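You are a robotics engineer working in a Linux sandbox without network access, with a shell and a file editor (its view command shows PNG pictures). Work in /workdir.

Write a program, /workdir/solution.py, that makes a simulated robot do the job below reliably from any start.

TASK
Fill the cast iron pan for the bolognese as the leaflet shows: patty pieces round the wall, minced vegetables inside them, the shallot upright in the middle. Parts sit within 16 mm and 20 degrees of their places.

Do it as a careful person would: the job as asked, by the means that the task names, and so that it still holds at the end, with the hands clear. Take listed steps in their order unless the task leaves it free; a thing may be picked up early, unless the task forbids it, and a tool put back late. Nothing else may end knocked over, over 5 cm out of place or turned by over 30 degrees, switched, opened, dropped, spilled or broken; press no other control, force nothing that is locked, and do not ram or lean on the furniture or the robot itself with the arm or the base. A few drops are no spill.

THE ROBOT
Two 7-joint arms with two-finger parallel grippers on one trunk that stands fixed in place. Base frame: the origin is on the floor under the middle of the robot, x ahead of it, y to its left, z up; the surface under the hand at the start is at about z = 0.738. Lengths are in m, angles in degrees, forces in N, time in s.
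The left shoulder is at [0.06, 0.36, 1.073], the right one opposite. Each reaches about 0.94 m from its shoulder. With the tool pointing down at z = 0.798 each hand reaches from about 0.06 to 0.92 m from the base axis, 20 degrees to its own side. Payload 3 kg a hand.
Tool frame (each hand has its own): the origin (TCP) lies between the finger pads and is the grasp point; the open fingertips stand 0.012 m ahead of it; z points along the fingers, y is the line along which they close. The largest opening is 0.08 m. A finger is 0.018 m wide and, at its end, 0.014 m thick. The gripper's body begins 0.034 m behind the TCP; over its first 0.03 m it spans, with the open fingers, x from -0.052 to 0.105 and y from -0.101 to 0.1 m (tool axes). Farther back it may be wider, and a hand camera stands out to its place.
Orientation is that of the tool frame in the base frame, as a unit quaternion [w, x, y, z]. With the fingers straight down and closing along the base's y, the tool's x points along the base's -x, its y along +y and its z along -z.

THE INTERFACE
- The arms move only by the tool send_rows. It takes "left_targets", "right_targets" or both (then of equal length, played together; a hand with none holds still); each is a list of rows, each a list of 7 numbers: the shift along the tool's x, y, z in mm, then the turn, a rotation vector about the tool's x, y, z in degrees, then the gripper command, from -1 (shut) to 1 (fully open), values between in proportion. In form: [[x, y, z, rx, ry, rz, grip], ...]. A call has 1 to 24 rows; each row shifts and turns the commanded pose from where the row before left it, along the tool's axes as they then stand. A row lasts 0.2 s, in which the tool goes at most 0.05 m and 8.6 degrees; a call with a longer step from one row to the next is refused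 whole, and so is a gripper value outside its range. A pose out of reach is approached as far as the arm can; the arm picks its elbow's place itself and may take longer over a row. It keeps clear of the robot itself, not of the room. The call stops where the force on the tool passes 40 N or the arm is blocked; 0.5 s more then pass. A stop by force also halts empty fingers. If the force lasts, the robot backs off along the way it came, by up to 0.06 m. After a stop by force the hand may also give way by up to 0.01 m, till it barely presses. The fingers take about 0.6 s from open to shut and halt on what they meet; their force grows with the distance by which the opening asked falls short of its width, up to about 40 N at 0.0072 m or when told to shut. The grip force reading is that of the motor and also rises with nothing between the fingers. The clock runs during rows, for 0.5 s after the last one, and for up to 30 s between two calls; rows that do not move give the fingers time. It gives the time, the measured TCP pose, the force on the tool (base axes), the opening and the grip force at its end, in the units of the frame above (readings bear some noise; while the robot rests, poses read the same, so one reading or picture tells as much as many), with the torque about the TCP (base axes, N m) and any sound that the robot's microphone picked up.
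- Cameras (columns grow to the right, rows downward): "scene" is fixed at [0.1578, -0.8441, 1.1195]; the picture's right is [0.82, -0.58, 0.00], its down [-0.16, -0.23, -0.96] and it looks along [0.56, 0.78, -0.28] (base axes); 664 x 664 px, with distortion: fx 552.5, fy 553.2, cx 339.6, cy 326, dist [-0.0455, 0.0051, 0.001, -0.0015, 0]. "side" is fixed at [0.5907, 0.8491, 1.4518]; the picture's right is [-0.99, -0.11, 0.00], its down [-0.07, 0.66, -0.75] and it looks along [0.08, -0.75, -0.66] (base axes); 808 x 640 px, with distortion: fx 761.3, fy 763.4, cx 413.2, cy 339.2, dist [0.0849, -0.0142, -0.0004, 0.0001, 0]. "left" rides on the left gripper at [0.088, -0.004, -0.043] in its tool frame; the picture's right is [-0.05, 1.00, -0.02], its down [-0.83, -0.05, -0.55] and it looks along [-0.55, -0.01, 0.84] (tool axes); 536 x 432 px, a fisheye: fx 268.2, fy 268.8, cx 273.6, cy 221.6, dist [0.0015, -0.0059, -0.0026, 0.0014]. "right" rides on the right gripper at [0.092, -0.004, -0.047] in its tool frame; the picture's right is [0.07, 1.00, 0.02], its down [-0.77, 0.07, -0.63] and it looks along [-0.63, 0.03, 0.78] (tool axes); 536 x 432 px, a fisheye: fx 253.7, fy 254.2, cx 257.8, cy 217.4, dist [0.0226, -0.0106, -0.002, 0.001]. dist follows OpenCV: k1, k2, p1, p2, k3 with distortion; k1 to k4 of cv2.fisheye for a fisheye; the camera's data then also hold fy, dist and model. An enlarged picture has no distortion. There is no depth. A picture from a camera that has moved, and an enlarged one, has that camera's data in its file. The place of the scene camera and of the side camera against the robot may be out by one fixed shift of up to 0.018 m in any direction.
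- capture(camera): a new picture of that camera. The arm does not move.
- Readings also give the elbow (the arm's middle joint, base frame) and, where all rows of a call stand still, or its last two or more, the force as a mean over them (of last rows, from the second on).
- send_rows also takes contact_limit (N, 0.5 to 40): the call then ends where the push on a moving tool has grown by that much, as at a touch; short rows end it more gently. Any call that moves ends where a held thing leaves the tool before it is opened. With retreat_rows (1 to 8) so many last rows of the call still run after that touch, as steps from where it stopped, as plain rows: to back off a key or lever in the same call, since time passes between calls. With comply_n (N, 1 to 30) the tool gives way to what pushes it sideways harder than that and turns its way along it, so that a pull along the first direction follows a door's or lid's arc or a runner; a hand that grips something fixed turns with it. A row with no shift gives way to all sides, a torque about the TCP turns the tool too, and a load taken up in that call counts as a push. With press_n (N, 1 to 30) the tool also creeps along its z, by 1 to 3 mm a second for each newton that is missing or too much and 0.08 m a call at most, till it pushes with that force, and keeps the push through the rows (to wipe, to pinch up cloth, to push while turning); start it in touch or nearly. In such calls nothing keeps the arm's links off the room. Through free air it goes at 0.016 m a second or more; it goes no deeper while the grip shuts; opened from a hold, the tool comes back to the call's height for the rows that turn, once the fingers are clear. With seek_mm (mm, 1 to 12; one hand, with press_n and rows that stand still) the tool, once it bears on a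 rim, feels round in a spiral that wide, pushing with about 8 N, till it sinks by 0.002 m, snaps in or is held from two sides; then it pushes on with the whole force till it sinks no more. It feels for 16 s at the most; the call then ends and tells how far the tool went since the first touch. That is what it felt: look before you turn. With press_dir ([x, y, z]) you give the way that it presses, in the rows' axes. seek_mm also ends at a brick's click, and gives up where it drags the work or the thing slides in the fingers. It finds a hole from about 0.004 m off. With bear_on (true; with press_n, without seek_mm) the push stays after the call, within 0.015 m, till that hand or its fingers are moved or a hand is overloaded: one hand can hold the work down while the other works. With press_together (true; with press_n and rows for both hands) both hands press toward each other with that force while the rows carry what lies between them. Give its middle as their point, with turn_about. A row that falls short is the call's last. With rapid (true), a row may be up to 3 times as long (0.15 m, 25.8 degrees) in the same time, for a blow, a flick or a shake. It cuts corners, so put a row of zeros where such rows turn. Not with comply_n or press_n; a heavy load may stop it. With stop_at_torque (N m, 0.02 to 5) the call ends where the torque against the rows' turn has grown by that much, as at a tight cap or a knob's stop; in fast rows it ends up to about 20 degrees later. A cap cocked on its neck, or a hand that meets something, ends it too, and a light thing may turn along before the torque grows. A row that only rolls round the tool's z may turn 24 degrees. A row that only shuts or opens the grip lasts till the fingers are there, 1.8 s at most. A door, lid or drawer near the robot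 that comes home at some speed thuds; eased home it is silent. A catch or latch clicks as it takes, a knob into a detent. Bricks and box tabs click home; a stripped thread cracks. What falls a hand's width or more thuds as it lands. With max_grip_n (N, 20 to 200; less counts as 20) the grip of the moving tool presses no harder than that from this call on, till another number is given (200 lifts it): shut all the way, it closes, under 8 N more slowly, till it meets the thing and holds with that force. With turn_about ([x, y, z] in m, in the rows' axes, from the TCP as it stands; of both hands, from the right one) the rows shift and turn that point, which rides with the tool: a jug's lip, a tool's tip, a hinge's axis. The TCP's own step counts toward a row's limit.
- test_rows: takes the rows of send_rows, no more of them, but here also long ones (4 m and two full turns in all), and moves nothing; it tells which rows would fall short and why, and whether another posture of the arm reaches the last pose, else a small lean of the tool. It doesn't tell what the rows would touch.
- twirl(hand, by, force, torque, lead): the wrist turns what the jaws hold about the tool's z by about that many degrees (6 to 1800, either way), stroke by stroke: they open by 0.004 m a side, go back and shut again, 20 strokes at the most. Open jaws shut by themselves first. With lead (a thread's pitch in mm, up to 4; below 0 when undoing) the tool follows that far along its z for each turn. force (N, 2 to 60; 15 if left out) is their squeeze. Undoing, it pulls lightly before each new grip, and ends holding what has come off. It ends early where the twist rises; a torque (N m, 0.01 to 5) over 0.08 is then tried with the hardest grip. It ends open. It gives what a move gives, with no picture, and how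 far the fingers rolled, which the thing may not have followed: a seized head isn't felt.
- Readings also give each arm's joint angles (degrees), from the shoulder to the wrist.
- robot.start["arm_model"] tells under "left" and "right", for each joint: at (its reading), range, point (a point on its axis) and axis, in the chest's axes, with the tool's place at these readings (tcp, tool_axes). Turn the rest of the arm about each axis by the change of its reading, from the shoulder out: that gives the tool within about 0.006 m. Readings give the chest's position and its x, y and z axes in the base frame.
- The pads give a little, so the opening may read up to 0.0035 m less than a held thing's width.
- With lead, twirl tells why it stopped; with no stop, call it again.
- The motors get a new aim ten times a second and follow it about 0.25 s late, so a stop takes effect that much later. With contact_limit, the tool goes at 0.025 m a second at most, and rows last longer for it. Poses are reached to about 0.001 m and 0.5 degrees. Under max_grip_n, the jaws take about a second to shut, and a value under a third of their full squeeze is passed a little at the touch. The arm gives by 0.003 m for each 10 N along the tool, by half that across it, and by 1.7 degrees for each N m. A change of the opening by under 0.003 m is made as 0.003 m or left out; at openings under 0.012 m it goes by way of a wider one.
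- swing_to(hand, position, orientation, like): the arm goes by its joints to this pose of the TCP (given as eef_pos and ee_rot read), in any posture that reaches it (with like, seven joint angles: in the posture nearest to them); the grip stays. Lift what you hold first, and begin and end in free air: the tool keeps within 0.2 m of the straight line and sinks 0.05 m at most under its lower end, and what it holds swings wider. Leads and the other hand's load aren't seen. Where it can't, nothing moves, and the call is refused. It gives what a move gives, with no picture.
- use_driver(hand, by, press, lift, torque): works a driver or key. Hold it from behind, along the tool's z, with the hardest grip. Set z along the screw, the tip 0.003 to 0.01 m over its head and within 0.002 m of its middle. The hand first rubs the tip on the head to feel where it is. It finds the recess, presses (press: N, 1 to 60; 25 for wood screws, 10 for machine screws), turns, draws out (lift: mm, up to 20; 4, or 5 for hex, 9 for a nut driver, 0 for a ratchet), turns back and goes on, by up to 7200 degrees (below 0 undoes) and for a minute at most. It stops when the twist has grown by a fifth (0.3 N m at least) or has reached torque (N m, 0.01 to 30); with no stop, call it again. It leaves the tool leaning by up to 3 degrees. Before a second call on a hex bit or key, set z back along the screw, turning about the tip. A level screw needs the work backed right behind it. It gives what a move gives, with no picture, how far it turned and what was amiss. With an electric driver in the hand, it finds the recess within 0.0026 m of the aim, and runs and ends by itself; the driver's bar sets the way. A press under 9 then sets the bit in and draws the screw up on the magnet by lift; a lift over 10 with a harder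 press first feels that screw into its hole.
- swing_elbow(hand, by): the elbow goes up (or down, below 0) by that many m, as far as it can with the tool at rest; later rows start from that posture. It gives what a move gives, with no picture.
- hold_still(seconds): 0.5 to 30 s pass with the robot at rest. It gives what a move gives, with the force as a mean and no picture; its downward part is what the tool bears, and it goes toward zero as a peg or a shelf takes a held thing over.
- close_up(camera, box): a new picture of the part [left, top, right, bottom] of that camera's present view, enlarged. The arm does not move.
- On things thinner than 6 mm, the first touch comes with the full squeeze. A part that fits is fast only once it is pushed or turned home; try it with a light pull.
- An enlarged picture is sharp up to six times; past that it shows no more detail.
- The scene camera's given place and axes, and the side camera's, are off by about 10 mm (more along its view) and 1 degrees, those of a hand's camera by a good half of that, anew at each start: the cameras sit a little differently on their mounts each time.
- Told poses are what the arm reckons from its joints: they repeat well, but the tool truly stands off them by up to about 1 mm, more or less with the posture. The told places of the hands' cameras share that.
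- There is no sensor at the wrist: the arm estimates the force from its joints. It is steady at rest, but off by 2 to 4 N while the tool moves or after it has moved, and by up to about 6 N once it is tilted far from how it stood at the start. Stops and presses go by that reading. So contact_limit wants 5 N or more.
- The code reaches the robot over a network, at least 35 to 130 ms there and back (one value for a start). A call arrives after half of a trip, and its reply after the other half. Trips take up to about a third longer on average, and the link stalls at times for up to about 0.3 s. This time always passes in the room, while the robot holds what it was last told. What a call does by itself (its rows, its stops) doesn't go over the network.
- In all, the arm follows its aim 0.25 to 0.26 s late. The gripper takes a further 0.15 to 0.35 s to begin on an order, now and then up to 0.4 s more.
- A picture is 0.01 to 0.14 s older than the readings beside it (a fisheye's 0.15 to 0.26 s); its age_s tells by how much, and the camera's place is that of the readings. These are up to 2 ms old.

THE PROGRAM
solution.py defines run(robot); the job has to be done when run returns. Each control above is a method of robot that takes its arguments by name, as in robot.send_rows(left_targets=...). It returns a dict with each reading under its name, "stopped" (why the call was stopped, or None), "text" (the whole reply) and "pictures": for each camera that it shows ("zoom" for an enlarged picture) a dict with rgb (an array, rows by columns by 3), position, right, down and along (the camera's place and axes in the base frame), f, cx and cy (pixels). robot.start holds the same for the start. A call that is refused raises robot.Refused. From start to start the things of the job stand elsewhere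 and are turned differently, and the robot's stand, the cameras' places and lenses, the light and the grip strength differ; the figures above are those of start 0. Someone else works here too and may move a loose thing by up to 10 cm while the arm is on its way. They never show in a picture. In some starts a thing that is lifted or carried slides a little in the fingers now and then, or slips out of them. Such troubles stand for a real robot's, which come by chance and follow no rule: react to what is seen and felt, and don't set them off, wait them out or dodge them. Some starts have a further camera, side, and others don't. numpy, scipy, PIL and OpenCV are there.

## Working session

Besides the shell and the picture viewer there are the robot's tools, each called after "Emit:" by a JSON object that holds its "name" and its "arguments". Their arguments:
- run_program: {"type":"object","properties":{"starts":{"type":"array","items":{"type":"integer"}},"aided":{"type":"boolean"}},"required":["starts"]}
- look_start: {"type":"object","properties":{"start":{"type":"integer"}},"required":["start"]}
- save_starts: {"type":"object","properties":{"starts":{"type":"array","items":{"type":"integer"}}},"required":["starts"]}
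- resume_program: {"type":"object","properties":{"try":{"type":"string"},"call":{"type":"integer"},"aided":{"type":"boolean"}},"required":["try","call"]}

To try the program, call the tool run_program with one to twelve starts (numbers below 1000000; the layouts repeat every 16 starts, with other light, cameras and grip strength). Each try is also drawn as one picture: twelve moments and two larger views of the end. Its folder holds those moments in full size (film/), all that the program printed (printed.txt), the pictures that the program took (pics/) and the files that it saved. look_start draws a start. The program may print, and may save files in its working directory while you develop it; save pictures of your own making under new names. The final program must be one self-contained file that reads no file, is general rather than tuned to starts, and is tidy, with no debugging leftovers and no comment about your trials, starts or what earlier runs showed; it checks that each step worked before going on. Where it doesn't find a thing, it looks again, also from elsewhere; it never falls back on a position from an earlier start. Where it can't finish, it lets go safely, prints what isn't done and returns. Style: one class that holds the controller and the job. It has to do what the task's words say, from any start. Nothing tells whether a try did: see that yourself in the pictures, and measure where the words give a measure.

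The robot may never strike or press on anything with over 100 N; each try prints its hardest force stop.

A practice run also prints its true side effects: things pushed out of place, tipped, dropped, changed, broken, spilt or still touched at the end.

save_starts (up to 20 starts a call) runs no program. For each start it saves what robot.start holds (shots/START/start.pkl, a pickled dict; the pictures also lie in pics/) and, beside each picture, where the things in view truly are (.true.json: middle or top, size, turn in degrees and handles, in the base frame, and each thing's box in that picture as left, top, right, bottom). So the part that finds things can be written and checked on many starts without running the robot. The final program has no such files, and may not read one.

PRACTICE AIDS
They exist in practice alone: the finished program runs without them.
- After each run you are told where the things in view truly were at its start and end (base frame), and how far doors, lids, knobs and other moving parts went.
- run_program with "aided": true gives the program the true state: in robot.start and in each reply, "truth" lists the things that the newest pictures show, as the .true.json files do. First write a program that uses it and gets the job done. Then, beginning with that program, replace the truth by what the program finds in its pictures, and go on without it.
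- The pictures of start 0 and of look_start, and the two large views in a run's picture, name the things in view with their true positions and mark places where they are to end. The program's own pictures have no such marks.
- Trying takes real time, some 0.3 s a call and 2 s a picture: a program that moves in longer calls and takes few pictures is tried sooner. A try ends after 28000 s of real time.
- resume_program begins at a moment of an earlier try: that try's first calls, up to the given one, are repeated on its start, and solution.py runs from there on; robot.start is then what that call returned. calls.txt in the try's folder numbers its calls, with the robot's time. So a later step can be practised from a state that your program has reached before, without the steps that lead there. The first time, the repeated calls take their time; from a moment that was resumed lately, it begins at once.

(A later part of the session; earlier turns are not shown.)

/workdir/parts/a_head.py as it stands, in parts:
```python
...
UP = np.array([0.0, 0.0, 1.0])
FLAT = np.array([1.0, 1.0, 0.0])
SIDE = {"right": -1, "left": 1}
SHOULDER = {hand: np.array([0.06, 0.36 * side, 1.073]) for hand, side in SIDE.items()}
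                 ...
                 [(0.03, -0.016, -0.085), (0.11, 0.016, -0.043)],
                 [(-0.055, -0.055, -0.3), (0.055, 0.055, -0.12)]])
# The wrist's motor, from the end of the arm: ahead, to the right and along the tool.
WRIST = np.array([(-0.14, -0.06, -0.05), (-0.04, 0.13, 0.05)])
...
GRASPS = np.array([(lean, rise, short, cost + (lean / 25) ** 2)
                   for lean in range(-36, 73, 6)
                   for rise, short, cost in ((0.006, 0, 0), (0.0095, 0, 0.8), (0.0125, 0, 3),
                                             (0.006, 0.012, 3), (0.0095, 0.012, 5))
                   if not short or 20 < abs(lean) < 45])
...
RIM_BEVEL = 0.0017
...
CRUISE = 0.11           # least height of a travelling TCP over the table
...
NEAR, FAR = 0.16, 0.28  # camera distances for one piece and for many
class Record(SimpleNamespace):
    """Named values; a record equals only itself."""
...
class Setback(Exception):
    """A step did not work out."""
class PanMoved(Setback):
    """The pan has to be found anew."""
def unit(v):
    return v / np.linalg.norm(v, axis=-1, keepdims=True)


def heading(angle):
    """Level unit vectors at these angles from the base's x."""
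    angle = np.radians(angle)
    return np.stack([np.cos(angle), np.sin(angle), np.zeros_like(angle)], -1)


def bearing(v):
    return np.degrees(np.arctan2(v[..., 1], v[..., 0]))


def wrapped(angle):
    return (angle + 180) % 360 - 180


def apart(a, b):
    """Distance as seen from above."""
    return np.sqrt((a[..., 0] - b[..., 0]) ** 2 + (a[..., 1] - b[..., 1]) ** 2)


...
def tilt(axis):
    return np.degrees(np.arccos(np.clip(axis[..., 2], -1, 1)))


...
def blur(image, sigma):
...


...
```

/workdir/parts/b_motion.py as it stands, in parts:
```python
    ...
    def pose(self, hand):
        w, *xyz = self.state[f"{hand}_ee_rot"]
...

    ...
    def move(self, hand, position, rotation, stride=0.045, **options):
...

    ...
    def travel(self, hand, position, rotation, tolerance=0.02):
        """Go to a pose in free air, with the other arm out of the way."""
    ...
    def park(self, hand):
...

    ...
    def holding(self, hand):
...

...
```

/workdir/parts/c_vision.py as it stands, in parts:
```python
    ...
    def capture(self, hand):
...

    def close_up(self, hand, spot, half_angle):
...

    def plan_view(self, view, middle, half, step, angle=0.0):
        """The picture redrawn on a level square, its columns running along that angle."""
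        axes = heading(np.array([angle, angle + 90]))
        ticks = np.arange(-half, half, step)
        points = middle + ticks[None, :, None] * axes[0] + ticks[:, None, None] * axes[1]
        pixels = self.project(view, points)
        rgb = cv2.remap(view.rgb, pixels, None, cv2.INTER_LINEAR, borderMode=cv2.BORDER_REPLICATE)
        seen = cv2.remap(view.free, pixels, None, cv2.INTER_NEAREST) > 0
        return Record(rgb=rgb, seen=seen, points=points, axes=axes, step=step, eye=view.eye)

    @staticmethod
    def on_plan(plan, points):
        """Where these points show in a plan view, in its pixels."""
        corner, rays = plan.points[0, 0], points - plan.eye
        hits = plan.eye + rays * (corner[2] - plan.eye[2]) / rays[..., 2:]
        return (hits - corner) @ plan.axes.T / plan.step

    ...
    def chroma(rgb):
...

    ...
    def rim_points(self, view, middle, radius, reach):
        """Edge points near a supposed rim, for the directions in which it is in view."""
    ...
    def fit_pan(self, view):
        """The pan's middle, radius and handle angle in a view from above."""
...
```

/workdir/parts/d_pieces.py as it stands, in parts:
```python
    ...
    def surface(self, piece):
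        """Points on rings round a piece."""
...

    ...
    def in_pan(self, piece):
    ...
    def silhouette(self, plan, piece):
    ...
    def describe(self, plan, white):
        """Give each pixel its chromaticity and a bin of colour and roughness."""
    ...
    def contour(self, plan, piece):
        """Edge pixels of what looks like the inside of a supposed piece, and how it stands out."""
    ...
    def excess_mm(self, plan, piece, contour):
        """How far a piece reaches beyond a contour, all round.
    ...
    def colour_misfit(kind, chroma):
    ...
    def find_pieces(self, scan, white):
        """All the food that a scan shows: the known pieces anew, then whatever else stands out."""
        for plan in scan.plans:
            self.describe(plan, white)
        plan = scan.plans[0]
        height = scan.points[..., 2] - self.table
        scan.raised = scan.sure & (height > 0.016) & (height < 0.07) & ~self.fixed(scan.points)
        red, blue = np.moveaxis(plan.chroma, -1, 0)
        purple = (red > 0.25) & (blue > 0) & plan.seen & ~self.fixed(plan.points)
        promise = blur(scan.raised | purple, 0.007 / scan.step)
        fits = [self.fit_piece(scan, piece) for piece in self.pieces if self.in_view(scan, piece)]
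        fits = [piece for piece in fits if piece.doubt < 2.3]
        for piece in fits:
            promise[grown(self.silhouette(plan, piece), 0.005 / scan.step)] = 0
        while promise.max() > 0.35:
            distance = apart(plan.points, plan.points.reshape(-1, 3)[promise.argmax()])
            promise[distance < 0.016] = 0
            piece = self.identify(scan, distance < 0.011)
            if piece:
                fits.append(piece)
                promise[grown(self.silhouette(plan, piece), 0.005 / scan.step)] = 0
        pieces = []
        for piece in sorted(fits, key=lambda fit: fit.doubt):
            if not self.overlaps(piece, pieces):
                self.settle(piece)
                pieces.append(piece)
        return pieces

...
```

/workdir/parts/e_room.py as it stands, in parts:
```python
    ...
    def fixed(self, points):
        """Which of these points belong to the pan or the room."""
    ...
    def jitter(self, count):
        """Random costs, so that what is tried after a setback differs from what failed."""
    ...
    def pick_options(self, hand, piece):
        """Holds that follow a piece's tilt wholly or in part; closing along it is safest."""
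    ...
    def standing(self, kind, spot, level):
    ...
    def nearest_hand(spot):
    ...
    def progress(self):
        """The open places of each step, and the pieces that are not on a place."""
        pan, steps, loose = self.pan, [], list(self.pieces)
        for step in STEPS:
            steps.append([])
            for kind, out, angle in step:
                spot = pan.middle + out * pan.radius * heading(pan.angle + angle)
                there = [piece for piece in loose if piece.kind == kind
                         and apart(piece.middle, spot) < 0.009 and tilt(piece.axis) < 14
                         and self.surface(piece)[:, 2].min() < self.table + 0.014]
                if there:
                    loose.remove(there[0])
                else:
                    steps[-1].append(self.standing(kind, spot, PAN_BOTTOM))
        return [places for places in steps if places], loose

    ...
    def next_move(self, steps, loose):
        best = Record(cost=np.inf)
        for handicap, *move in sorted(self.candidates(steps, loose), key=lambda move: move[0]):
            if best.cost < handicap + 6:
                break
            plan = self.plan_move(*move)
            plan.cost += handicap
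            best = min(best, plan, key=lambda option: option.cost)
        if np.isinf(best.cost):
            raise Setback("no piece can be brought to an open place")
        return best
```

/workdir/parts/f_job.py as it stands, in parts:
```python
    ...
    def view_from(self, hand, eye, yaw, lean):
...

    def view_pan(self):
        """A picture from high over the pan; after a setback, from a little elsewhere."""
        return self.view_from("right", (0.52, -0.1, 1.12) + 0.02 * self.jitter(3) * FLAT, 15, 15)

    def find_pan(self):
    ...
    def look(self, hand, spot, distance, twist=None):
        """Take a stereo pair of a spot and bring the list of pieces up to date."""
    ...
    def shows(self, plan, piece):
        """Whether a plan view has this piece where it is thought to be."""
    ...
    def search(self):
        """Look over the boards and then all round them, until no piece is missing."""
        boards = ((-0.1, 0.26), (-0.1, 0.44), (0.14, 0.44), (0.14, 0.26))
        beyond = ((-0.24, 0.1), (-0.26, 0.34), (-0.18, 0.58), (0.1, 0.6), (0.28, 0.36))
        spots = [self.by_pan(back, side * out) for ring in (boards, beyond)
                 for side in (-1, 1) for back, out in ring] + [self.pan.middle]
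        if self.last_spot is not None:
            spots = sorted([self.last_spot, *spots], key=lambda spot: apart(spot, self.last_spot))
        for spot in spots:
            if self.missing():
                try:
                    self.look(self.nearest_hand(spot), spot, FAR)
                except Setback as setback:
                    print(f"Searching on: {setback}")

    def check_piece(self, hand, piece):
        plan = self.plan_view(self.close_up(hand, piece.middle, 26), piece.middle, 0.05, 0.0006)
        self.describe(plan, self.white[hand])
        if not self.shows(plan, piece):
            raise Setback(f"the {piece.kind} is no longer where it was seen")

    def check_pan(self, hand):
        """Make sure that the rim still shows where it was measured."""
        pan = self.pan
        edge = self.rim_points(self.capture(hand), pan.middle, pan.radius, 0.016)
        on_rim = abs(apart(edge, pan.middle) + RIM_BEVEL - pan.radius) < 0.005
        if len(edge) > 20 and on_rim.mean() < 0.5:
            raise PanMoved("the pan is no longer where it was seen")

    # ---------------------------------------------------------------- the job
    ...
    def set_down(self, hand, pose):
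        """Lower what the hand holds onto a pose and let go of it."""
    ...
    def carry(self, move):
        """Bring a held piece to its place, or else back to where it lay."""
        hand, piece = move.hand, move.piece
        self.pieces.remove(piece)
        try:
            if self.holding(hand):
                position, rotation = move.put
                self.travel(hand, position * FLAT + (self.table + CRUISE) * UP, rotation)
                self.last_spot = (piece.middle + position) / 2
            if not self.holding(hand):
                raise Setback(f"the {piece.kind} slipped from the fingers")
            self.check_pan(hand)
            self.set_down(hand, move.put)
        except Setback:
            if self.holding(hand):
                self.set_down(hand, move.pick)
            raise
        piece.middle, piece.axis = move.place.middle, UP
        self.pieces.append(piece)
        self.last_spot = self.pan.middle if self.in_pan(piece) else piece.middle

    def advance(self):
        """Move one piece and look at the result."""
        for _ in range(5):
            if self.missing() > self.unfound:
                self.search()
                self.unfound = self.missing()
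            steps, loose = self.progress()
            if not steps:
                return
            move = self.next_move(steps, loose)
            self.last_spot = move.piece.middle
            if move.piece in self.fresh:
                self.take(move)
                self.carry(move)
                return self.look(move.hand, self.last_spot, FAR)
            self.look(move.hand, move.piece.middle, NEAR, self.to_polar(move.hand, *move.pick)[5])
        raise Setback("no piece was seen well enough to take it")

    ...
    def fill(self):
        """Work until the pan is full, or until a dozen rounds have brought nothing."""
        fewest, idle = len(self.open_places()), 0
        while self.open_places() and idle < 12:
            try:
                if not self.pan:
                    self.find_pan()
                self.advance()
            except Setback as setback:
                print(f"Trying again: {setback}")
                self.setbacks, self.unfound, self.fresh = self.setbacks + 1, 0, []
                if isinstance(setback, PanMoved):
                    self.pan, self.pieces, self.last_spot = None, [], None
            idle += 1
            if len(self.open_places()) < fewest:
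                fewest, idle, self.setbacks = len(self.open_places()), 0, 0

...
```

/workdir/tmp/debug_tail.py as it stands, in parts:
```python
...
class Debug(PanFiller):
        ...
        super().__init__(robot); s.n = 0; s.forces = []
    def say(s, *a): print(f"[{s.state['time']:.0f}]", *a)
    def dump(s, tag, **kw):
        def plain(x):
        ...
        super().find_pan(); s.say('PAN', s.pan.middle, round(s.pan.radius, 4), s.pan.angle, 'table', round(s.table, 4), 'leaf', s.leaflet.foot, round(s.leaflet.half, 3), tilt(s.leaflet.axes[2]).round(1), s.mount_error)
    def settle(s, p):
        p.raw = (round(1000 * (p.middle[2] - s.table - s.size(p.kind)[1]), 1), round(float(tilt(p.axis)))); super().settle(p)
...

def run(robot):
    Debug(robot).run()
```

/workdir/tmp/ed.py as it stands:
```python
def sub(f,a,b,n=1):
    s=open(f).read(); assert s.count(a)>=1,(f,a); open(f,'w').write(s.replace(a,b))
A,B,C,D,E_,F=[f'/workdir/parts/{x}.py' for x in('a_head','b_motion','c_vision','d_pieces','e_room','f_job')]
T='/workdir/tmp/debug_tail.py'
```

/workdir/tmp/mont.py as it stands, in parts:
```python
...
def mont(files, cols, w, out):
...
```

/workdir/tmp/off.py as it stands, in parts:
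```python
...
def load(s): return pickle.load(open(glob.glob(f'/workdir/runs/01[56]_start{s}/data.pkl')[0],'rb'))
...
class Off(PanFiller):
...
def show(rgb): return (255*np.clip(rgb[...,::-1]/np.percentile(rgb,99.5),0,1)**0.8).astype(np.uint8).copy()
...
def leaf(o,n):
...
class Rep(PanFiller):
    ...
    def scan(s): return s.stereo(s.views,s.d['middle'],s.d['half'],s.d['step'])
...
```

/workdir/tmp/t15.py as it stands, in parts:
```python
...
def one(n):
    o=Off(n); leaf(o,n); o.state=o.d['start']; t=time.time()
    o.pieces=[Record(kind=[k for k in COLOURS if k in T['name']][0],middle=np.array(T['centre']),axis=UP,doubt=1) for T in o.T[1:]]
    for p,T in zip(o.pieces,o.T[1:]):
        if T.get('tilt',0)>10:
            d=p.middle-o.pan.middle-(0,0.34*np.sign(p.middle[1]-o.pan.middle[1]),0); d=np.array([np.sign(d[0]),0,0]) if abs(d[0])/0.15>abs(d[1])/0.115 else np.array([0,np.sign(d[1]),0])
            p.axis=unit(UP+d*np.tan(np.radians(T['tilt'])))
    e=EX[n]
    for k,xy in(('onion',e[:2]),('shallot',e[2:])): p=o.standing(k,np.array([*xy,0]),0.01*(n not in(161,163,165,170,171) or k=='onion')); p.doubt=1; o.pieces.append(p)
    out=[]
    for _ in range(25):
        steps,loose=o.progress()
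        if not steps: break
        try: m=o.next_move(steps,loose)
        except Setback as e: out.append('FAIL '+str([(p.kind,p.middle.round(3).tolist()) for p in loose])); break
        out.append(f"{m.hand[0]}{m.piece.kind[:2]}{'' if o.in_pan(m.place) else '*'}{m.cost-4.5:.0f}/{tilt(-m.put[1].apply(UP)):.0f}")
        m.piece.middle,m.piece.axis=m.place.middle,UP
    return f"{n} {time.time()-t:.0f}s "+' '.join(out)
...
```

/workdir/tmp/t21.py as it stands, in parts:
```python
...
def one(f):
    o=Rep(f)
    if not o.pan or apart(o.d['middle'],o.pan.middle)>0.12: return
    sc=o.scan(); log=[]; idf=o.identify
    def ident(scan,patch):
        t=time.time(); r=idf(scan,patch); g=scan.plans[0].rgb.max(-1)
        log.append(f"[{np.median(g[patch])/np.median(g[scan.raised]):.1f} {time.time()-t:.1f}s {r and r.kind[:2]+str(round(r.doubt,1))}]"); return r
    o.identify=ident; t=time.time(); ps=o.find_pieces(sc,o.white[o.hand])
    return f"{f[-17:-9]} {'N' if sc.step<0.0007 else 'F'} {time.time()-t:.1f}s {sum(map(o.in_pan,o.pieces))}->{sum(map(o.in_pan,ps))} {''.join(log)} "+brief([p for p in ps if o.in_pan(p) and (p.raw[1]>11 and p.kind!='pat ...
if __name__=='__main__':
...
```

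```bash
cd /workdir/tmp; python3 - <<'E'
from ed import *
sub(D,'''        scan.raised = scan.sure & (height > 0.016) & (height < 0.07) & ~self.fixed(scan.points)
        red, blue = np.moveaxis(plan.chroma, -1, 0)
        purple = (red > 0.25) & (blue > 0) & plan.seen & ~self.fixed(plan.points)
        promise = blur(scan.raised | purple, 0.007 / scan.step)
''','''        scan.raised = scan.sure & (height > 0.016) & (height < 0.07) & ~self.fixed(scan.points)
        red, blue = np.moveaxis(plan.chroma, -1, 0)
        purple = (red > 0.25) & (blue > 0) & plan.seen & ~self.fixed(plan.points)
        light = blur(plan.rgb.max(-1), 2)
        iron = ((light < 0.18 * np.percentile(light, 97))
                & (apart(plan.points, self.pan.middle) < self.pan.radius))
        promise = blur((scan.raised | purple) & ~iron, 0.007 / scan.step)
''')
sub('t21.py','''log.append(f"[{np.median(g[patch])/np.median(g[scan.raised]):.1f} {time.time()-t:.1f}s {r and r.kind[:2]+str(round(r.doubt,1))}]")''','''log.append(r.kind[:2]+str(round(r.doubt,1)) if r else '.')''')
sub('t21.py','''    return f"{f''','''    L=blur(sc.plans[0].rgb.max(-1),2); lo=min([np.percentile(L[o.silhouette(sc.plans[0],p)],40)/np.percentile(L,97) for p in ps if o.in_pan(p)] or [9])
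    return f"{lo:.2f} {f''')
E
OMP_NUM_THREADS=1 OPENBLAS_NUM_THREADS=1 python3 t21.py '017_start19[79]' | cut -c1-230
```

```text
0.58 197/d013 F 1.0s 1->1 ........ 
0.54 197/d017 F 3.2s 2->2 .......... pa(0.603,0.056 z4.2 t5 D1.0) pa(0.715,0.069 z3.7 t8 D1.5)
0.58 197/d025 F 0.5s 3->3 .. pa(0.602,0.057 z4.9 t2 D1.2) pa(0.680,-0.111 z4.5 t6 D1.3) pa(0.716,0.071 z4.1 t7 D1.7)
0.60 197/d029 F 2.8s 4->4 ......on2.5.. pa(0.603,0.057 z3.1 t3 D1.2) pa(0.766,-0.034 z4.3 t6 D1.3) pa(0.680,-0.110 z4.4 t5 D1.6)
0.55 197/d033 F 2.1s 5->5 ..... pa(0.714,0.070 z4.6 t3 D1.0) pa(0.765,-0.034 z5.3 t2 D1.3) pa(0.602,0.056 z4.3 t4 D1.3) pa(0.680,-0.111 z5.1 t3 D1.5) pa(0.581,-0.056 z4.5 t4 D1.7)
0.57 197/d037 F 0.5s 6->6 ... pa(0.603,0.057 z4.9 t2 D1.2) pa(0.715,0.070 z5.0 t2 D1.2) pa(0.734,-0.086 z4.7 t10 D1.4) pa(0.581,-0.056 z5.1 t3 D1.4) pa(0.680,-0.111 z5.0 t3 D1.4) pa(0.766,-0.033 z5.1 t7 D1.5)
0.53 197/d041 F 2.0s 7->7 ........on1.0.. pa(0.581,-0.056 z5.4 t3 D1.1) pa(0.622,-0.100 z5.3 t3 D1.1) pa(0.603,0.057 z5.0 t4 D1.2) pa(0.766,-0.033 z5.8 t8 D1.4) pa(0.735,-0.085 z5.7 t5 D1.4) pa(0.681,-0.109 z6.1 t5 D1.5) pa(0.715,
0.53 197/d045 F 0.6s 8->8 ..... pa(0.620,-0.100 z5.9 t4 D0.8) pa(0.714,0.070 z4.8 t5 D0.9) pa(0.580,-0.055 z5.5 t2 D0.9) pa(0.764,-0.034 z5.4 t5 D1.0) pa(0.602,0.056 z5.1 t3 D1.0) pa(0.733,-0.086 z5.6 t2 D1.1) pa(0.679,-0.110 z5.8
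0.54 197/d049 F 0.6s 9->9 .... pa(0.620,-0.101 z5.3 t3 D0.9) pa(0.603,0.056 z5.0 t5 D1.0) pa(0.580,-0.056 z5.4 t2 D1.0) pa(0.764,-0.034 z5.2 t2 D1.1) pa(0.657,0.081 z5.1 t3 D1.2) pa(0.714,0.070 z4.6 t13 D1.2) pa(0.733,-0.086 z5.2 
0.57 197/d055 F 0.6s 10->10 .. pa(0.713,0.071 z4.8 t2 D0.9) pa(0.574,0.005 z5.5 t3 D1.0) pa(0.759,0.025 z4.8 t3 D1.0) pa(0.763,-0.033 z4.7 t3 D1.0) pa(0.602,0.057 z5.3 t3 D1.0) pa(0.580,-0.055 z5.7 t4 D1.1) pa(0.620,-0.100 z5.5 t1
0.53 197/d059 F 3.0s 11->11 ........on2.2.....on1.0. on(0.708,0.012 z4.4 t1 D1.0) pa(0.622,-0.100 z5.4 t2 D1.1) pa(0.581,-0.056 z5.3 t2 D1.1) pa(0.576,0.004 z4.9 t4 D1.1) pa(0.604,0.058 z4.7 t10 D1.3) pa(0.737,-0.086 z5.3 t1 D1.4)
0.53 197/d063 F 2.2s 12->12 ...ce1.2...on1.5.on0.9. ce(0.709,-0.033 z4.8 t4 D1.0) pa(0.575,0.004 z4.0 t7 D1.1) pa(0.621,-0.100 z4.7 t1 D1.2) pa(0.605,0.058 z4.2 t6 D1.2) pa(0.581,-0.055 z4.7 t2 D1.2) pa(0.736,-0.086 z4.9 t1 D1.3) 
0.52 197/d067 F 3.2s 13->13 .........on1.5...... on(0.634,-0.041 z3.8 t8 D1.0) pa(0.622,-0.101 z4.8 t3 D1.1) pa(0.581,-0.056 z4.5 t4 D1.1) ce(0.708,-0.033 z4.6 t2 D1.2) on(0.707,0.011 z3.9 t9 D1.2) pa(0.576,0.004 z4.0 t7 D1.4) pa(
0.66 197/d068 N 2.6s 13->4 ......... on(0.705,0.011 z4.4 t2 D0.7) pa(0.759,0.025 z4.4 t6 D1.2) pa(0.764,-0.034 z5.0 t3 D1.3) pa(0.713,0.071 z4.3 t2 D1.4)
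0.57 197/d072 F 0.9s 14->14 ....... ce(0.708,-0.033 z4.5 t1 D0.5) ce(0.630,0.001 z4.6 t2 D0.6) on(0.705,0.011 z4.2 t3 D0.7) pa(0.714,0.070 z4.5 t5 D0.9) pa(0.620,-0.101 z5.4 t1 D0.9) pa(0.763,-0.034 z5.1 t1 D1.0) pa(0.580,-0.056 z
0.57 197/d073 N 5.6s 15->6 ................on0.9.. ce(0.631,0.001 z4.6 t3 D0.4) ce(0.710,-0.033 z4.5 t2 D0.6) on(0.635,-0.041 z4.3 t4 D0.8) pa(0.582,-0.056 z4.7 t4 D0.9) pa(0.622,-0.102 z4.9 t2 D1.0) pa(0.576,0.004 z4.9 t3 D1.2)
0.56 197/d077 F 1.1s 16->15 ...on1.7...... ce(0.707,-0.033 z4.4 t3 D0.6) ce(0.630,0.001 z4.5 t1 D0.6) ca(0.673,-0.059 z4.1 t1 D0.8) pa(0.620,-0.101 z5.3 t2 D0.8) on(0.705,0.011 z4.3 t9 D0.9) pa(0.714,0.070 z4.8 t3 D0.9) pa(0.580,-
0.55 197/d081 F 1.7s 17->16 ...on1.6...... ca(0.673,-0.059 z4.2 t2 D0.7) ce(0.629,0.001 z3.9 t2 D0.7) ca(0.663,0.029 z3.9 t2 D0.7) ce(0.707,-0.033 z3.5 t3 D0.7) on(0.705,0.011 z3.8 t5 D0.8) pa(0.620,-0.101 z4.8 t2 D0.9) pa(0.714,0
0.55 197/d082 N 2.1s 17->7 .............ca0.4 ca(0.673,-0.058 z4.7 t2 D0.4) ce(0.708,-0.033 z4.7 t1 D0.5) ce(0.630,0.002 z4.5 t3 D0.6) on(0.633,-0.040 z4.4 t7 D0.6) pa(0.620,-0.101 z5.0 t4 D1.0) pa(0.680,-0.110 z5.0 t2 D1.1) pa(0.
0.47 197/d088 F 2.1s 18->17 ...........on2.7 ce(0.708,-0.033 z4.1 t1 D0.5) ce(0.629,0.001 z3.4 t5 D0.8) ca(0.663,0.028 z3.5 t6 D0.8) on(0.705,0.011 z3.2 t9 D0.8) ca(0.673,-0.059 z3.8 t1 D0.8) pa(0.620,-0.101 z4.1 t7 D0.9) pa(0.574
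0.59 199/d013 F 3.9s 1->1 .............. pa(0.690,0.038 z3.5 t5 D1.2)
0.58 199/d017 F 4.5s 2->2 ..............on2.5 pa(0.581,0.043 z3.8 t4 D1.1) pa(0.690,0.039 z3.4 t3 D1.4)
0.57 199/d021 F 1.3s 3->3 ........ pa(0.690,0.038 z6.4 t12 D1.2) pa(0.581,0.043 z7.3 t5 D1.2) pa(0.627,-0.131 z6.5 t3 D1.2)
0.60 199/d025 F 1.1s 4->4 ....pa1.6 pa(0.689,0.038 z6.5 t1 D1.2) pa(0.581,0.043 z6.3 t3 D1.2) pa(0.626,-0.131 z5.7 t5 D1.3) pa(0.718,-0.071 z5.8 t9 D1.4)
0.60 199/d029 F 1.9s 5->5 ........ pa(0.545,-0.062 z6.2 t1 D1.0) pa(0.690,0.038 z6.5 t1 D1.1) pa(0.582,0.043 z6.5 t2 D1.2) pa(0.627,-0.130 z6.1 t1 D1.2) pa(0.718,-0.071 z5.9 t5 D1.4)
0.57 199/d033 F 0.9s 6->6 ... pa(0.690,0.039 z6.0 t3 D0.9) pa(0.544,-0.062 z6.1 t1 D0.9) pa(0.680,-0.114 z5.6 t2 D1.1) pa(0.581,0.044 z6.0 t2 D1.3) pa(0.627,-0.131 z6.0 t1 D1.4) pa(0.718,-0.071 z6.0 t11 D1.5)
0.52 199/d037 F 0.5s 7->7 .. pa(0.680,-0.114 z4.0 t4 D1.0) pa(0.580,0.043 z3.9 t3 D1.1) pa(0.626,-0.131 z3.9 t3 D1.1) pa(0.717,-0.071 z4.0 t7 D1.2) pa(0.544,-0.062 z3.8 t2 D1.2) pa(0.720,-0.010 z4.0 t2 D1.3) pa(0.690,0.039 z3.7 t2
0.52 199/d043 F 2.3s 8->8 ................ pa(0.681,-0.114 z4.2 t6 D1.0) pa(0.636,0.058 z4.9 t4 D1.0) pa(0.626,-0.131 z4.1 t7 D1.1) pa(0.581,0.043 z4.8 t7 D1.2) pa(0.718,-0.071 z3.4 t9 D1.3) pa(0.543,-0.062 z4.4 t5 D1.3) pa(0.690,
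0.55 199/d047 F 1.6s 9->9 ..... pa(0.636,0.059 z4.4 t7 D0.9) pa(0.690,0.038 z4.3 t5 D0.9) pa(0.680,-0.114 z3.3 t2 D0.9) pa(0.626,-0.131 z3.4 t1 D1.0) pa(0.543,-0.062 z3.6 t1 D1.0) pa(0.581,0.043 z3.9 t3 D1.0) pa(0.717,-0.072 z3.5 
0.56 199/d051 F 2.3s 10->10 ....... pa(0.543,-0.001 z5.1 t7 D1.0) pa(0.681,-0.113 z5.2 t8 D1.1) pa(0.573,-0.108 z5.2 t6 D1.1) pa(0.627,-0.130 z5.4 t2 D1.2) pa(0.719,-0.070 z4.9 t9 D1.2) pa(0.720,-0.009 z5.8 t3 D1.2) pa(0.582,0.044
0.49 199/d056 F 2.4s 11->10 ......... ce(0.665,-0.058 z5.4 t2 D0.7) pa(0.690,0.039 z6.8 t4 D1.1) pa(0.718,-0.070 z7.3 t4 D1.2) pa(0.544,-0.063 z6.6 t1 D1.3) pa(0.680,-0.113 z6.3 t4 D1.3) pa(0.574,-0.107 z6.3 t1 D1.3) pa(0.718,-0.0
0.55 199/d060 F 1.8s 12->12 .............. ce(0.666,-0.058 z4.9 t3 D0.7) pa(0.544,-0.001 z5.9 t3 D0.9) pa(0.627,-0.130 z5.2 t4 D1.1) pa(0.682,-0.113 z4.7 t7 D1.1) pa(0.690,0.039 z5.5 t8 D1.1) pa(0.636,0.059 z6.1 t1 D1.1) pa(0.545,
0.72 199/d061 N 3.2s 12->3 .......... pa(0.719,-0.012 z4.1 t5 D1.1) pa(0.689,0.037 z4.5 t4 D1.1) pa(0.635,0.057 z4.5 t4 D1.2)
0.50 199/d065 F 2.5s 13->13 ........ ce(0.666,-0.058 z4.3 t1 D0.6) ca(0.633,0.006 z4.7 t3 D0.8) pa(0.680,-0.114 z4.1 t6 D0.9) pa(0.636,0.058 z4.7 t4 D1.0) pa(0.543,-0.001 z4.4 t5 D1.0) pa(0.544,-0.063 z4.0 t3 D1.1) pa(0.581,0.043 
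0.53 199/d069 F 1.2s 14->14 on1.9... pa(0.636,0.059 z3.3 t5 D1.0) pa(0.543,-0.001 z3.3 t2 D1.1) pa(0.581,0.043 z3.4 t2 D1.1) pa(0.543,-0.063 z3.2 t1 D1.2)
0.61 199/d073 F 3.9s 15->15 .........pa2.8..on1.7...............pa1.1. ce(0.667,-0.058 z4.8 t6 D0.7) ce(0.598,-0.012 z5.1 t2 D0.8) ca(0.634,0.006 z5.8 t14 D0.9) pa(0.582,0.043 z6.0 t2 D1.0) ca(0.627,-0.078 z4.9 t5 D1.0) pa(0.544,0
0.61 199/d074 F 4.2s 15->15 ca0.8................pa2.2....pa2.5............on1.8 ca(0.628,-0.078 z5.3 t1 D0.8) ce(0.598,-0.013 z5.9 t3 D0.8) ca(0.634,0.006 z6.6 t8 D0.8) ce(0.666,-0.059 z5.6 t8 D0.9) pa(0.546,-0.063 z6.0 t0 D0.9) 
0.47 199/d078 F 4.0s 16->16 ..pa3.0on0.9........on0.9pa2.6on1.3. pa(0.582,0.042 z3.3 t3 D1.1) pa(0.545,-0.064 z3.3 t1 D1.1) pa(0.637,0.058 z3.2 t4 D1.3) pa(0.573,-0.110 z3.3 t2 D1.3) pa(0.692,0.039 z3.1 t1 D1.7)
0.51 199/d082 F 2.9s 17->17 ......... ca(0.633,0.007 z3.4 t8 D0.8) pa(0.581,0.044 z3.4 t1 D1.1) pa(0.626,-0.131 z3.3 t2 D1.2) pa(0.636,0.058 z3.5 t3 D1.2) pa(0.543,-0.001 z3.4 t2 D1.2) pa(0.720,-0.010 z3.2 t1 D1.2) pa(0.544,-0.063
0.62 199/d083 F 8.6s 17->17 sh1.9....on2.6........pa2.5............pa2.7..on1.7......pa0.7.pa2.5pa1.6.. ce(0.667,-0.059 z5.2 t4 D0.7) pa(0.544,-0.001 z5.0 t6 D0.7) ca(0.633,0.006 z6.1 t4 D1.0) ca(0.628,-0.077 z4.4 t4 D1.0) pa(0.54
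0.61 199/d084 F 8.3s 18->17 pa1.2sh2.0sh2.6............pa2.9......pa3.0........on1.3.......pa3.0. ce(0.667,-0.058 z5.5 t3 D0.6) ca(0.628,-0.077 z5.6 t1 D0.8) ce(0.598,-0.013 z6.3 t15 D1.0) ca(0.633,0.006 z5.5 t1 D1.0) pa(0.574,-0.
```

```bash
cd /workdir/tmp; sed -i 's/light < 0.18 \* np/light < 0.26 * np/' ../parts/d_pieces.py; cat > t22.py <<'E'
from off import *
ims=[]; ok=[]
for f in sorted(glob.glob(f'/workdir/runs/{sys.argv[1]}/d*_piece.pkl')):
    o=Rep(f); p=o.piece; plan=o.plan_view(o.view,p.middle,0.05,0.0006); o.describe(plan,o.white[o.hand])
    c,con=o.contour(plan,p); ex=abs(o.excess_mm(plan,p,c)).mean() if c is not None else 9; cm=o.colour_misfit(p.kind,np.median(plan.chroma[o.silhouette(plan,p)],0))
    if o.shows(plan,p): ok.append((con,ex,cm))
    if not o.shows(plan,p) or ex>2.3 or con<0.55:
        im=cv2.resize(show(plan.rgb),None,fx=2,fy=2); cv2.polylines(im,[cv2.convexHull((2*o.on_plan(plan,o.surface(p))).astype(np.int32))],True,(255,0,0),1)
        if c is not None: cv2.polylines(im,[2*c.astype(np.int32)],True,(0,255,0),1)
        cv2.putText(im,f'{f[-18:-10]} {p.kind[:2]} {con:.2f} {ex:.1f} {cm:.1f}',(4,16),0,0.55,(0,0,255),2); ims.append(im)
print(len(ok),np.percentile(ok,[0,10,50,90,100],axis=0).T); mont(ims[:24],6,240,'m.png')
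E
python3 t22.py '017*'
```

```text
52 [[0.74 0.9  0.97 0.99 1.  ]
 [0.31 0.59 1.08 1.63 2.66]
 [0.   0.   0.   0.   0.49]]
```

View /workdir/tmp/m.png

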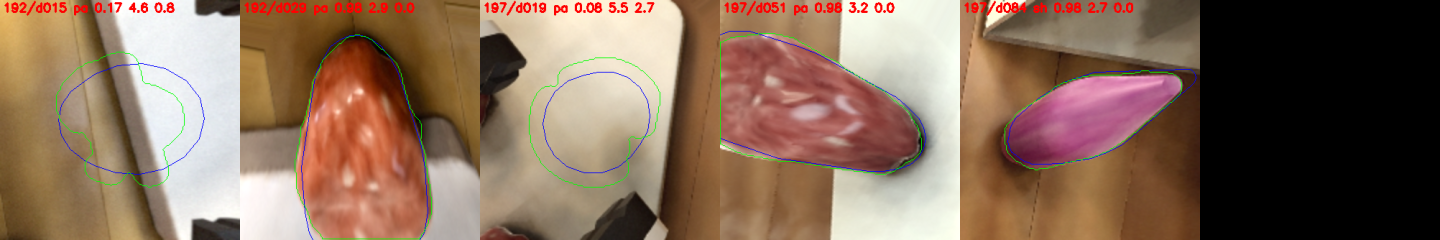

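```bash
cd /workdir/tmp; python3 - <<'E'
from ed import *
sub(C,'''    def plan_view(self, view, middle, half, step, angle=0.0):
        """The picture redrawn on a level square, its columns running along that angle."""
        axes = heading(np.array([angle, angle + 90]))
''','''    def plan_view(self, view, middle, half, step, angle=0.0, normal=UP):
        """The picture redrawn on a square in space, its columns running along that angle."""
        axes = np.array([heading(angle), np.cross(normal, heading(angle))])
''')
sub(C,'''        corner, rays = plan.points[0, 0], points - plan.eye
        hits = plan.eye + rays * (corner[2] - plan.eye[2]) / rays[..., 2:]
''','''        corner, normal, rays = plan.points[0, 0], plan.normal, points - plan.eye
        hits = plan.eye + rays * ((corner - plan.eye) @ normal / (rays @ normal))[..., None]
''')
sub(C,'''        return Record(rgb=rgb, seen=seen, points=points, axes=axes, step=step, eye=view.eye)
''','''        return Record(rgb=rgb, seen=seen, points=points, axes=axes, normal=normal, step=step,
                      eye=view.eye)
''')
sub(F,'''        plan = self.plan_view(self.close_up(hand, piece.middle, 26), piece.middle, 0.05, 0.0006)
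''','''        view = self.close_up(hand, piece.middle, 26)
        sight = unit(view.eye - piece.middle)
        plan = self.plan_view(view, piece.middle, 0.05, 0.0006, bearing(sight) + 90, sight)
''')
sub(F,'''        """Make sure that the rim still shows where it was measured."""
        pan = self.pan
        edge = self.rim_points(self.capture(hand), pan.middle, pan.radius, 0.016)
        on_rim = abs(apart(edge, pan.middle) + RIM_BEVEL - pan.radius) < 0.005
        if len(edge) > 20 and on_rim.mean() < 0.5:
            raise PanMoved("the pan is no longer where it was seen")
''','''        """Make sure that the rim still shows where it was measured; in doubt, from high up."""
        pan, view = self.pan, self.capture(hand)
        edge = self.rim_points(view, pan.middle, pan.radius, 0.025)
        rays = unit(edge - view.eye)
        past_load = rays @ unit(self.pose(hand)[0] - view.eye) < 0.95
        on_rim = abs((apart(edge, pan.middle) - pan.radius) * rays[:, 2]) < 0.0035
        if on_rim[past_load].sum() < 0.62 * max(past_load.sum(), 30):
            now = self.fit_pan(self.view_pan(hand))
            if apart(now.middle, pan.middle) > 0.005 or abs(wrapped(now.angle - pan.angle)) > 4:
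                raise PanMoved("the pan is no longer where it was seen")
''')
sub(F,'''    def view_pan(self):
        """A picture from high over the pan; after a setback, from a little elsewhere."""
        return self.view_from("right", (0.52, -0.1, 1.12) + 0.02 * self.jitter(3) * FLAT, 15, 15)
''','''    def view_pan(self, hand="right"):
        """A picture from high over the pan; after a setback, from a little elsewhere."""
        eye = (0.52, 0.05 * SIDE[hand] - 0.05, 1.12) + 0.02 * self.jitter(3) * FLAT
        return self.view_from(hand, eye, -15 * SIDE[hand], 15)
''')
sub(F,'(-0.18, 0.58), (0.1, 0.6)','(-0.18, 0.54), (0.1, 0.54)')
sub(F,'''            if self.holding(hand):
                position, rotation = move.put
                self.travel(hand, position * FLAT + (self.table + CRUISE) * UP, rotation)
                self.last_spot = (piece.middle + position) / 2
''','''            if self.holding(hand):
                position, rotation = move.put
                self.travel(hand, position * FLAT + (self.table + CRUISE) * UP, rotation)
''')
sub(F,'''            if self.holding(hand):
                self.set_down(hand, move.pick)
            raise
''','''            if self.holding(hand):
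                self.set_down(hand, move.pick)
            self.last_spot = self.pose(hand)[0]
            raise
''')
sub(F,'''                    self.pan, self.pieces, self.last_spot = None, [], None
''','''                    self.pieces = [piece for piece in self.pieces if not self.in_pan(piece)]
                    self.pan, self.last_spot = None, self.pan.middle
''')
sub(F,'''            move = self.next_move(steps, loose)
            self.last_spot''','''            move = self.next_move(steps, loose)
            if np.isinf(move.cost):
                spot = self.chance.choice([thing.middle for thing in steps[0] + loose])
                self.look(self.nearest_hand(spot), spot, NEAR)
                raise Setback("no piece can be brought to an open place")
            self.last_spot''')
sub(E_,'''        if np.isinf(best.cost):
            raise Setback("no piece can be brought to an open place")
''','')
sub(E_,'''tilt(piece.axis) < 14
                         and self.surface(piece)[:, 2].min() < self.table + 0.014]''','''tilt(piece.axis) < 17
                         and self.surface(piece)[:, 2].min() < self.table + 0.011]''')
sub('t22.py','plan=o.plan_view(o.view,p.middle,0.05,0.0006)','sg=unit(o.view.eye-p.middle); plan=o.plan_view(o.view,p.middle,0.05,0.0006,bearing(sg)+90,sg)')
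sub(T,'''    def say(s, *a): print(f"[{s.state['time']:.0f}]", *a)''','''    def say(s, *a):
        with open('log.txt', 'a') as f: _print(f"[{s.state['time']:.0f}]", *a, file=f)''')
sub(T,'''def run(robot):
    Debug(robot).run()''','''_print = print
def print(*a): _D.say('PRINT', *a); _print(*[str(x)[:90] for x in a])
def run(robot):
    global _D
    _D = Debug(robot); _D.run()
    try: _D.look('right', _D.pan.middle, FAR); _D.park('right')
    except Setback: pass''')
sub(T,'''    def settle(s, p):''','''    def fit_pan(s, v):
        p = super().fit_pan(v); s.say('FITPAN', p.middle, round(p.radius, 4), p.angle); return p
    def settle(s, p):''')
E
python3 t22.py '017*'; OMP_NUM_THREADS=1 OPENBLAS_NUM_THREADS=1 python3 t15.py
```

```text
54 [[0.82 0.9  0.98 0.99 1.  ]
 [0.27 0.49 0.84 1.07 1.43]
 [0.   0.   0.   0.   0.58]]multiprocessing.pool.RemoteTraceback: 
"""
Traceback (most recent call last):
  File "/workdir/tmp/t15.py", line 19, in one
    out.append(f"{m.hand[0]}{m.piece.kind[:2]}{'' if o.in_pan(m.place) else '*'}{m.cost-4.5:.0f}/{tilt(-m.put[1].apply(UP)):.0f}")
                  ^^^^^^
AttributeError: 'Record' object has no attribute 'hand'
"""

The above exception was the direct cause of the following exception:

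Traceback (most recent call last):
  File "/workdir/tmp/t15.py", line 24, in <module>
    for r in P.map(one,[int(a) for a in sys.argv[1:]] or range(160,176)): print(r)
             ~~~~~^^^^^^^^^^^^^^^^^^^^^^^^^^^^^^^^^^^^^^^^^^^^^^^^^^^^^^
AttributeError: 'Record' object has no attribute 'hand'
```

```bash
cd /workdir/tmp; python3 - <<'E'
from ed import *
sub('t15.py','''        try: m=o.next_move(steps,loose)
        except Setback as e: out''','''        m=o.next_move(steps,loose)
        if np.isinf(m.cost): out''')
E
export OMP_NUM_THREADS=1 OPENBLAS_NUM_THREADS=1; python3 t15.py
```

```text
160 6s rpa3/36 lpa4/0 rpa5/42 lpa3/36 rpa3/30 lpa4/24 rpa4/0 lpa4/12 rpa4/0 lpa4/0 rca0/0 lce5/24 ron1/12 ron0/6 lce13/6 lca20/30 lsh4/24
161 6s rpa4/36 lpa4/6 rpa4/0 lpa5/6 rpa8/6 lpa4/0 rpa4/6 lpa4/6 rpa5/0 rpa11/24 rca1/6 lce1/0 ron0/0 rca6/0 lce15/24 FAIL [('onion', [0.87, 0.06, 0.767]), ('shallot', [0.71, 0.32, 0.772])]
162 5s rpa4/42 lpa4/42 rpa4/0 lpa3/36 lpa3/36 rpa5/18 rpa4/0 lpa4/0 rpa4/6 lpa6/12 rca0/6 rce1/12 lon0/0 rca1/6 lce0/6 lon17/18 lsh4/24
163 12s rpa3/0 lpa6/6 rpa3/12 rpa2/0 rpa8/0 lpa6/6 lpa4/0 rpa5/0 rpa10/30 lpa*12/6 rpa7/12 rce0/6 ron4/18 rce0/6 lca10/12 lon13/24 lca*12/0 rca7/6 lsh6/30
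164 6s rpa2/6 lpa3/6 rpa2/6 lpa2/6 lpa2/0 rpa3/0 lpa3/0 rpa2/0 lpa2/0 rpa8/18 rca0/0 rce0/12 lon1/12 lca2/12 rce0/12 lon1/0 lsh5/18
165 5s rpa3/6 lpa3/24 rpa1/0 lpa3/12 rpa2/6 lpa4/6 rpa4/6 lpa3/0 rpa6/24 lpa3/0 lca0/0 rce0/0 ron1/0 lca1/0 lce0/0 ron3/0 lsh7/18
166 6s rpa4/36 lpa4/12 rpa5/0 lpa4/24 rpa2/30 lpa4/12 rpa4/6 lpa4/0 rpa4/12 lpa10/30 rca0/0 rce0/0 ron0/6 lce0/6 lon8/12 lca*30/36 rca8/12 lsh4/24
167 5s rpa4/18 lpa3/12 rpa1/0 lpa2/6 rpa2/6 lpa4/6 rpa4/6 lpa3/6 rpa4/6 lpa4/12 rca1/0 rce1/6 ron1/12 lca0/0 lce3/6 lon1/0 lsh5/6
168 5s rpa5/12 lpa3/12 rpa5/12 lpa3/0 rpa4/6 lpa4/6 rpa5/6 lpa4/0 rpa3/12 lpa7/30 rca1/12 rce0/6 ron0/0 lca3/24 lce5/6 lon10/24 lsh5/24
169 5s rpa3/0 lpa3/0 rpa3/18 lpa4/12 rpa2/0 lpa3/0 rpa3/0 lpa4/18 rpa3/0 lpa10/36 rca0/0 ron1/12 lca0/0 lce3/0 lon10/18 rce17/30 lsh4/24
170 6s rpa2/0 lpa3/6 rpa5/12 lpa2/0 rpa2/6 lpa3/0 rpa5/6 lpa6/24 rpa5/12 lpa2/0 lca3/18 rce0/0 lon3/0 rca1/6 lce2/12 ron4/6 lsh24/36
171 5s rpa3/12 lpa4/12 rpa4/12 lpa4/12 rpa3/6 lpa4/12 rpa4/6 lpa4/12 rpa3/0 lpa6/24 rca1/12 rce1/12 lon1/0 lca1/0 rce4/18 lon3/0 lsh4/30
172 6s rpa5/6 lpa3/6 rpa5/6 lpa4/0 rpa8/0 lpa5/6 rpa4/6 lpa4/0 rpa6/12 rpa10/0 lca5/12 lce1/6 ron0/6 rca0/0 rce0/0 lon16/12 lsh4/24
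173 5s rpa2/6 lpa2/6 rpa2/6 lpa2/6 rpa1/6 lpa3/6 rpa3/0 lpa3/6 rpa3/6 lpa5/12 rca1/12 rce0/6 ron1/6 lca0/0 lce2/6 lon1/0 lsh4/0
174 7s lpa2/18 rpa2/0 lpa2/6 rpa2/6 rpa10/24 lpa4/6 rpa3/18 lpa2/0 rpa2/0 rpa11/12 lca1/0 lce3/24 ron2/0 rca0/0 lce0/0 ron4/6 lsh5/24
175 5s rpa1/0 lpa2/6 rpa2/24 lpa1/0 rpa1/6 lpa3/0 rpa3/6 lpa3/6 rpa3/0 lpa6/12 lca0/0 rce1/12 ron3/18 lca1/0 lce1/6 ron2/6 lsh4/0
```

```bash
cd /workdir/tmp; cat > t23.py <<'E'
from off import *
import off
for n,k,xy,lv in((161,'onion',(.87,.06),0),(166,'carrot',None,0),(170,'shallot',(.926,.158),0)):
    o=Off(n); leaf(o,n); o.state=o.d['start']; o.pieces=[]
    if xy is None: T=max([t for t in o.T if k in t['name']],key=lambda t:t['centre'][0]); xy=T['centre'][:2]; lv=0.01*(T['foot_top_z'][0]-o.table>0.005); print(T)
    p=o.standing(k,np.array([*xy,0]),lv); c=o.leaflet; d=p.middle-c.foot
    print(n,'left-half',round(d@c.axes[0]-c.half,3),'back',round(d@unit(c.axes[1]*FLAT),3),'reach',apart(p.middle,SHOULDER['left']).round(3))
    for name in('all','nowrist'):
        W=off.WRIST.copy()
        if name=='nowrist': off.WRIST[:]=W*0.01
        h=list(o.pick_options('left',p))[0]; off.WRIST[:]=W
        cost=h.cost+np.tile(GRASPS[:,3],36); i=np.argsort(cost)[:5]
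        print(' ',name,np.isfinite(cost).sum(),[(int(j//len(GRASPS)*10),int(GRASPS[j%len(GRASPS),0]),float(cost[j].round(1))) for j in i])
E
python3 t23.py; python3 mont.py m.png 2 700 ../shots/1/pics/*scene.png ../shots/6/pics/*scene.png
```

```text
161 left-half 0.03 back 0.036 reach 0.864
  all 0 [(0, -36, inf), (0, -36, inf), (0, -36, inf), (0, -36, inf), (0, -36, inf)]
  nowrist 0 [(0, -36, inf), (0, -36, inf), (0, -36, inf), (0, -36, inf), (0, -36, inf)]
{'name': 'minced carrot portion', 'centre': [0.924, 0.185, 0.752], 'size': [0.032, 0.032, 0.022], 'yaw': -17.0, 'tilt': 0, 'foot_top_z': [0.741, 0.763]}
166 left-half 0.085 back 0.016 reach 0.882
  all 18 [(180, 36, 14.3), (160, 36, 15.6), (170, 36, 15.9), (180, 36, 16.4), (190, 36, 17.2)]
  nowrist 19 [(180, 36, 14.3), (160, 36, 15.6), (170, 36, 15.9), (180, 36, 16.4), (190, 36, 17.2)]
170 left-half 0.079 back 0.035 reach 0.889
  all 15 [(330, -36, 15.9), (160, 36, 17.0), (170, 36, 17.4), (340, -36, 17.8), (350, -36, 18.3)]
  nowrist 18 [(330, -36, 15.9), (160, 36, 17.0), (170, 36, 17.4), (340, -36, 17.8), (350, -36, 18.3)]
```

View /workdir/tmp/m.png

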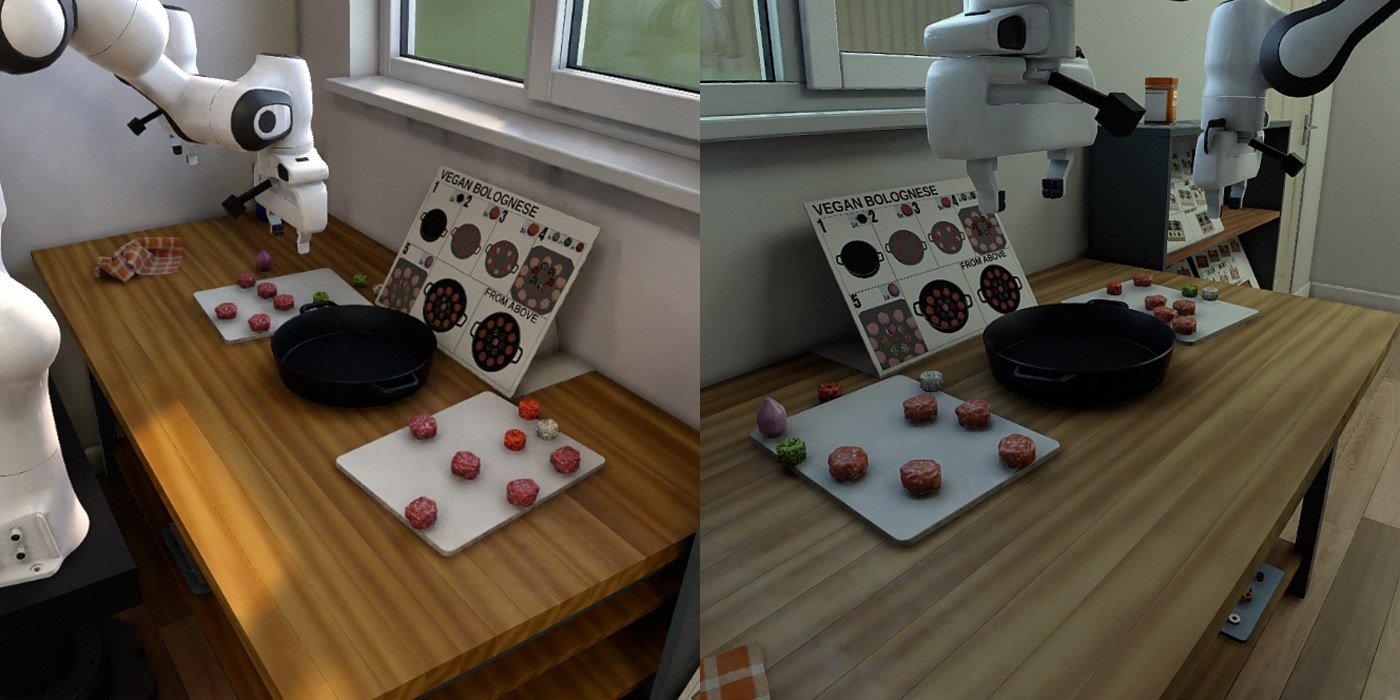

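```bash
cd /workdir/tmp; cat > t24.py <<'E'
from off import *
st=pickle.load(open('/workdir/shots/0/start.pkl','rb'))
def plane(cam,px):
    p=st['pictures'][cam]; K=np.array([[p['f'],0,p['cx']],[0,p['fy'],p['cy']],[0,0,1]])
    u=cv2.undistortPoints(np.array(px,float)[:,None],K,np.array(p['dist']))[:,0]
    r=np.c_[u,[1,1]]@np.array([p['right'],p['down'],p['along']]); n=unit(np.cross(*r)); return n,n@p['position']
o=Off(160); leaf(o,160); c=o.leaflet; back=unit(c.axes[1]*FLAT)
a=plane('scene',[(390,180),(660,183)]); b=plane('side',[(2,99),(190,2)])
for left in(-0.3,0,0.3):
    P=np.linalg.solve([a[0],b[0],c.axes[0]],[a[1],b[1],c.foot@c.axes[0]+left]); print(left,round((P-c.foot)@back,3),round(P[2]-o.table,3))
E
python3 t24.py; python3 - <<'E'
from ed import *
sub(A,'[(-0.055, -0.055, -0.3), (0.055, 0.055, -0.12)]','[(-0.045, -0.045, -0.3), (0.045, 0.045, -0.12)]')
E
python3 t23.py | grep -v name
```

```text
-0.3 0.114 0.358
0 0.17 0.35
0.3 0.227 0.343
161 left-half 0.03 back 0.036 reach 0.864
  all 0 [(0, -36, inf), (0, -36, inf), (0, -36, inf), (0, -36, inf), (0, -36, inf)]
  nowrist 0 [(0, -36, inf), (0, -36, inf), (0, -36, inf), (0, -36, inf), (0, -36, inf)]
166 left-half 0.085 back 0.016 reach 0.882
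  all 18 [(180, 36, 14.3), (160, 36, 15.6), (170, 36, 15.9), (180, 36, 16.4), (190, 36, 17.2)]
  nowrist 19 [(180, 36, 14.3), (160, 36, 15.6), (170, 36, 15.9), (180, 36, 16.4), (190, 36, 17.2)]
170 left-half 0.079 back 0.035 reach 0.889
  all 15 [(330, -36, 15.9), (160, 36, 17.0), (170, 36, 17.4), (340, -36, 17.8), (350, -36, 18.3)]
  nowrist 18 [(330, -36, 15.9), (160, 36, 17.0), (170, 36, 17.4), (340, -36, 17.8), (350, -36, 18.3)]
```

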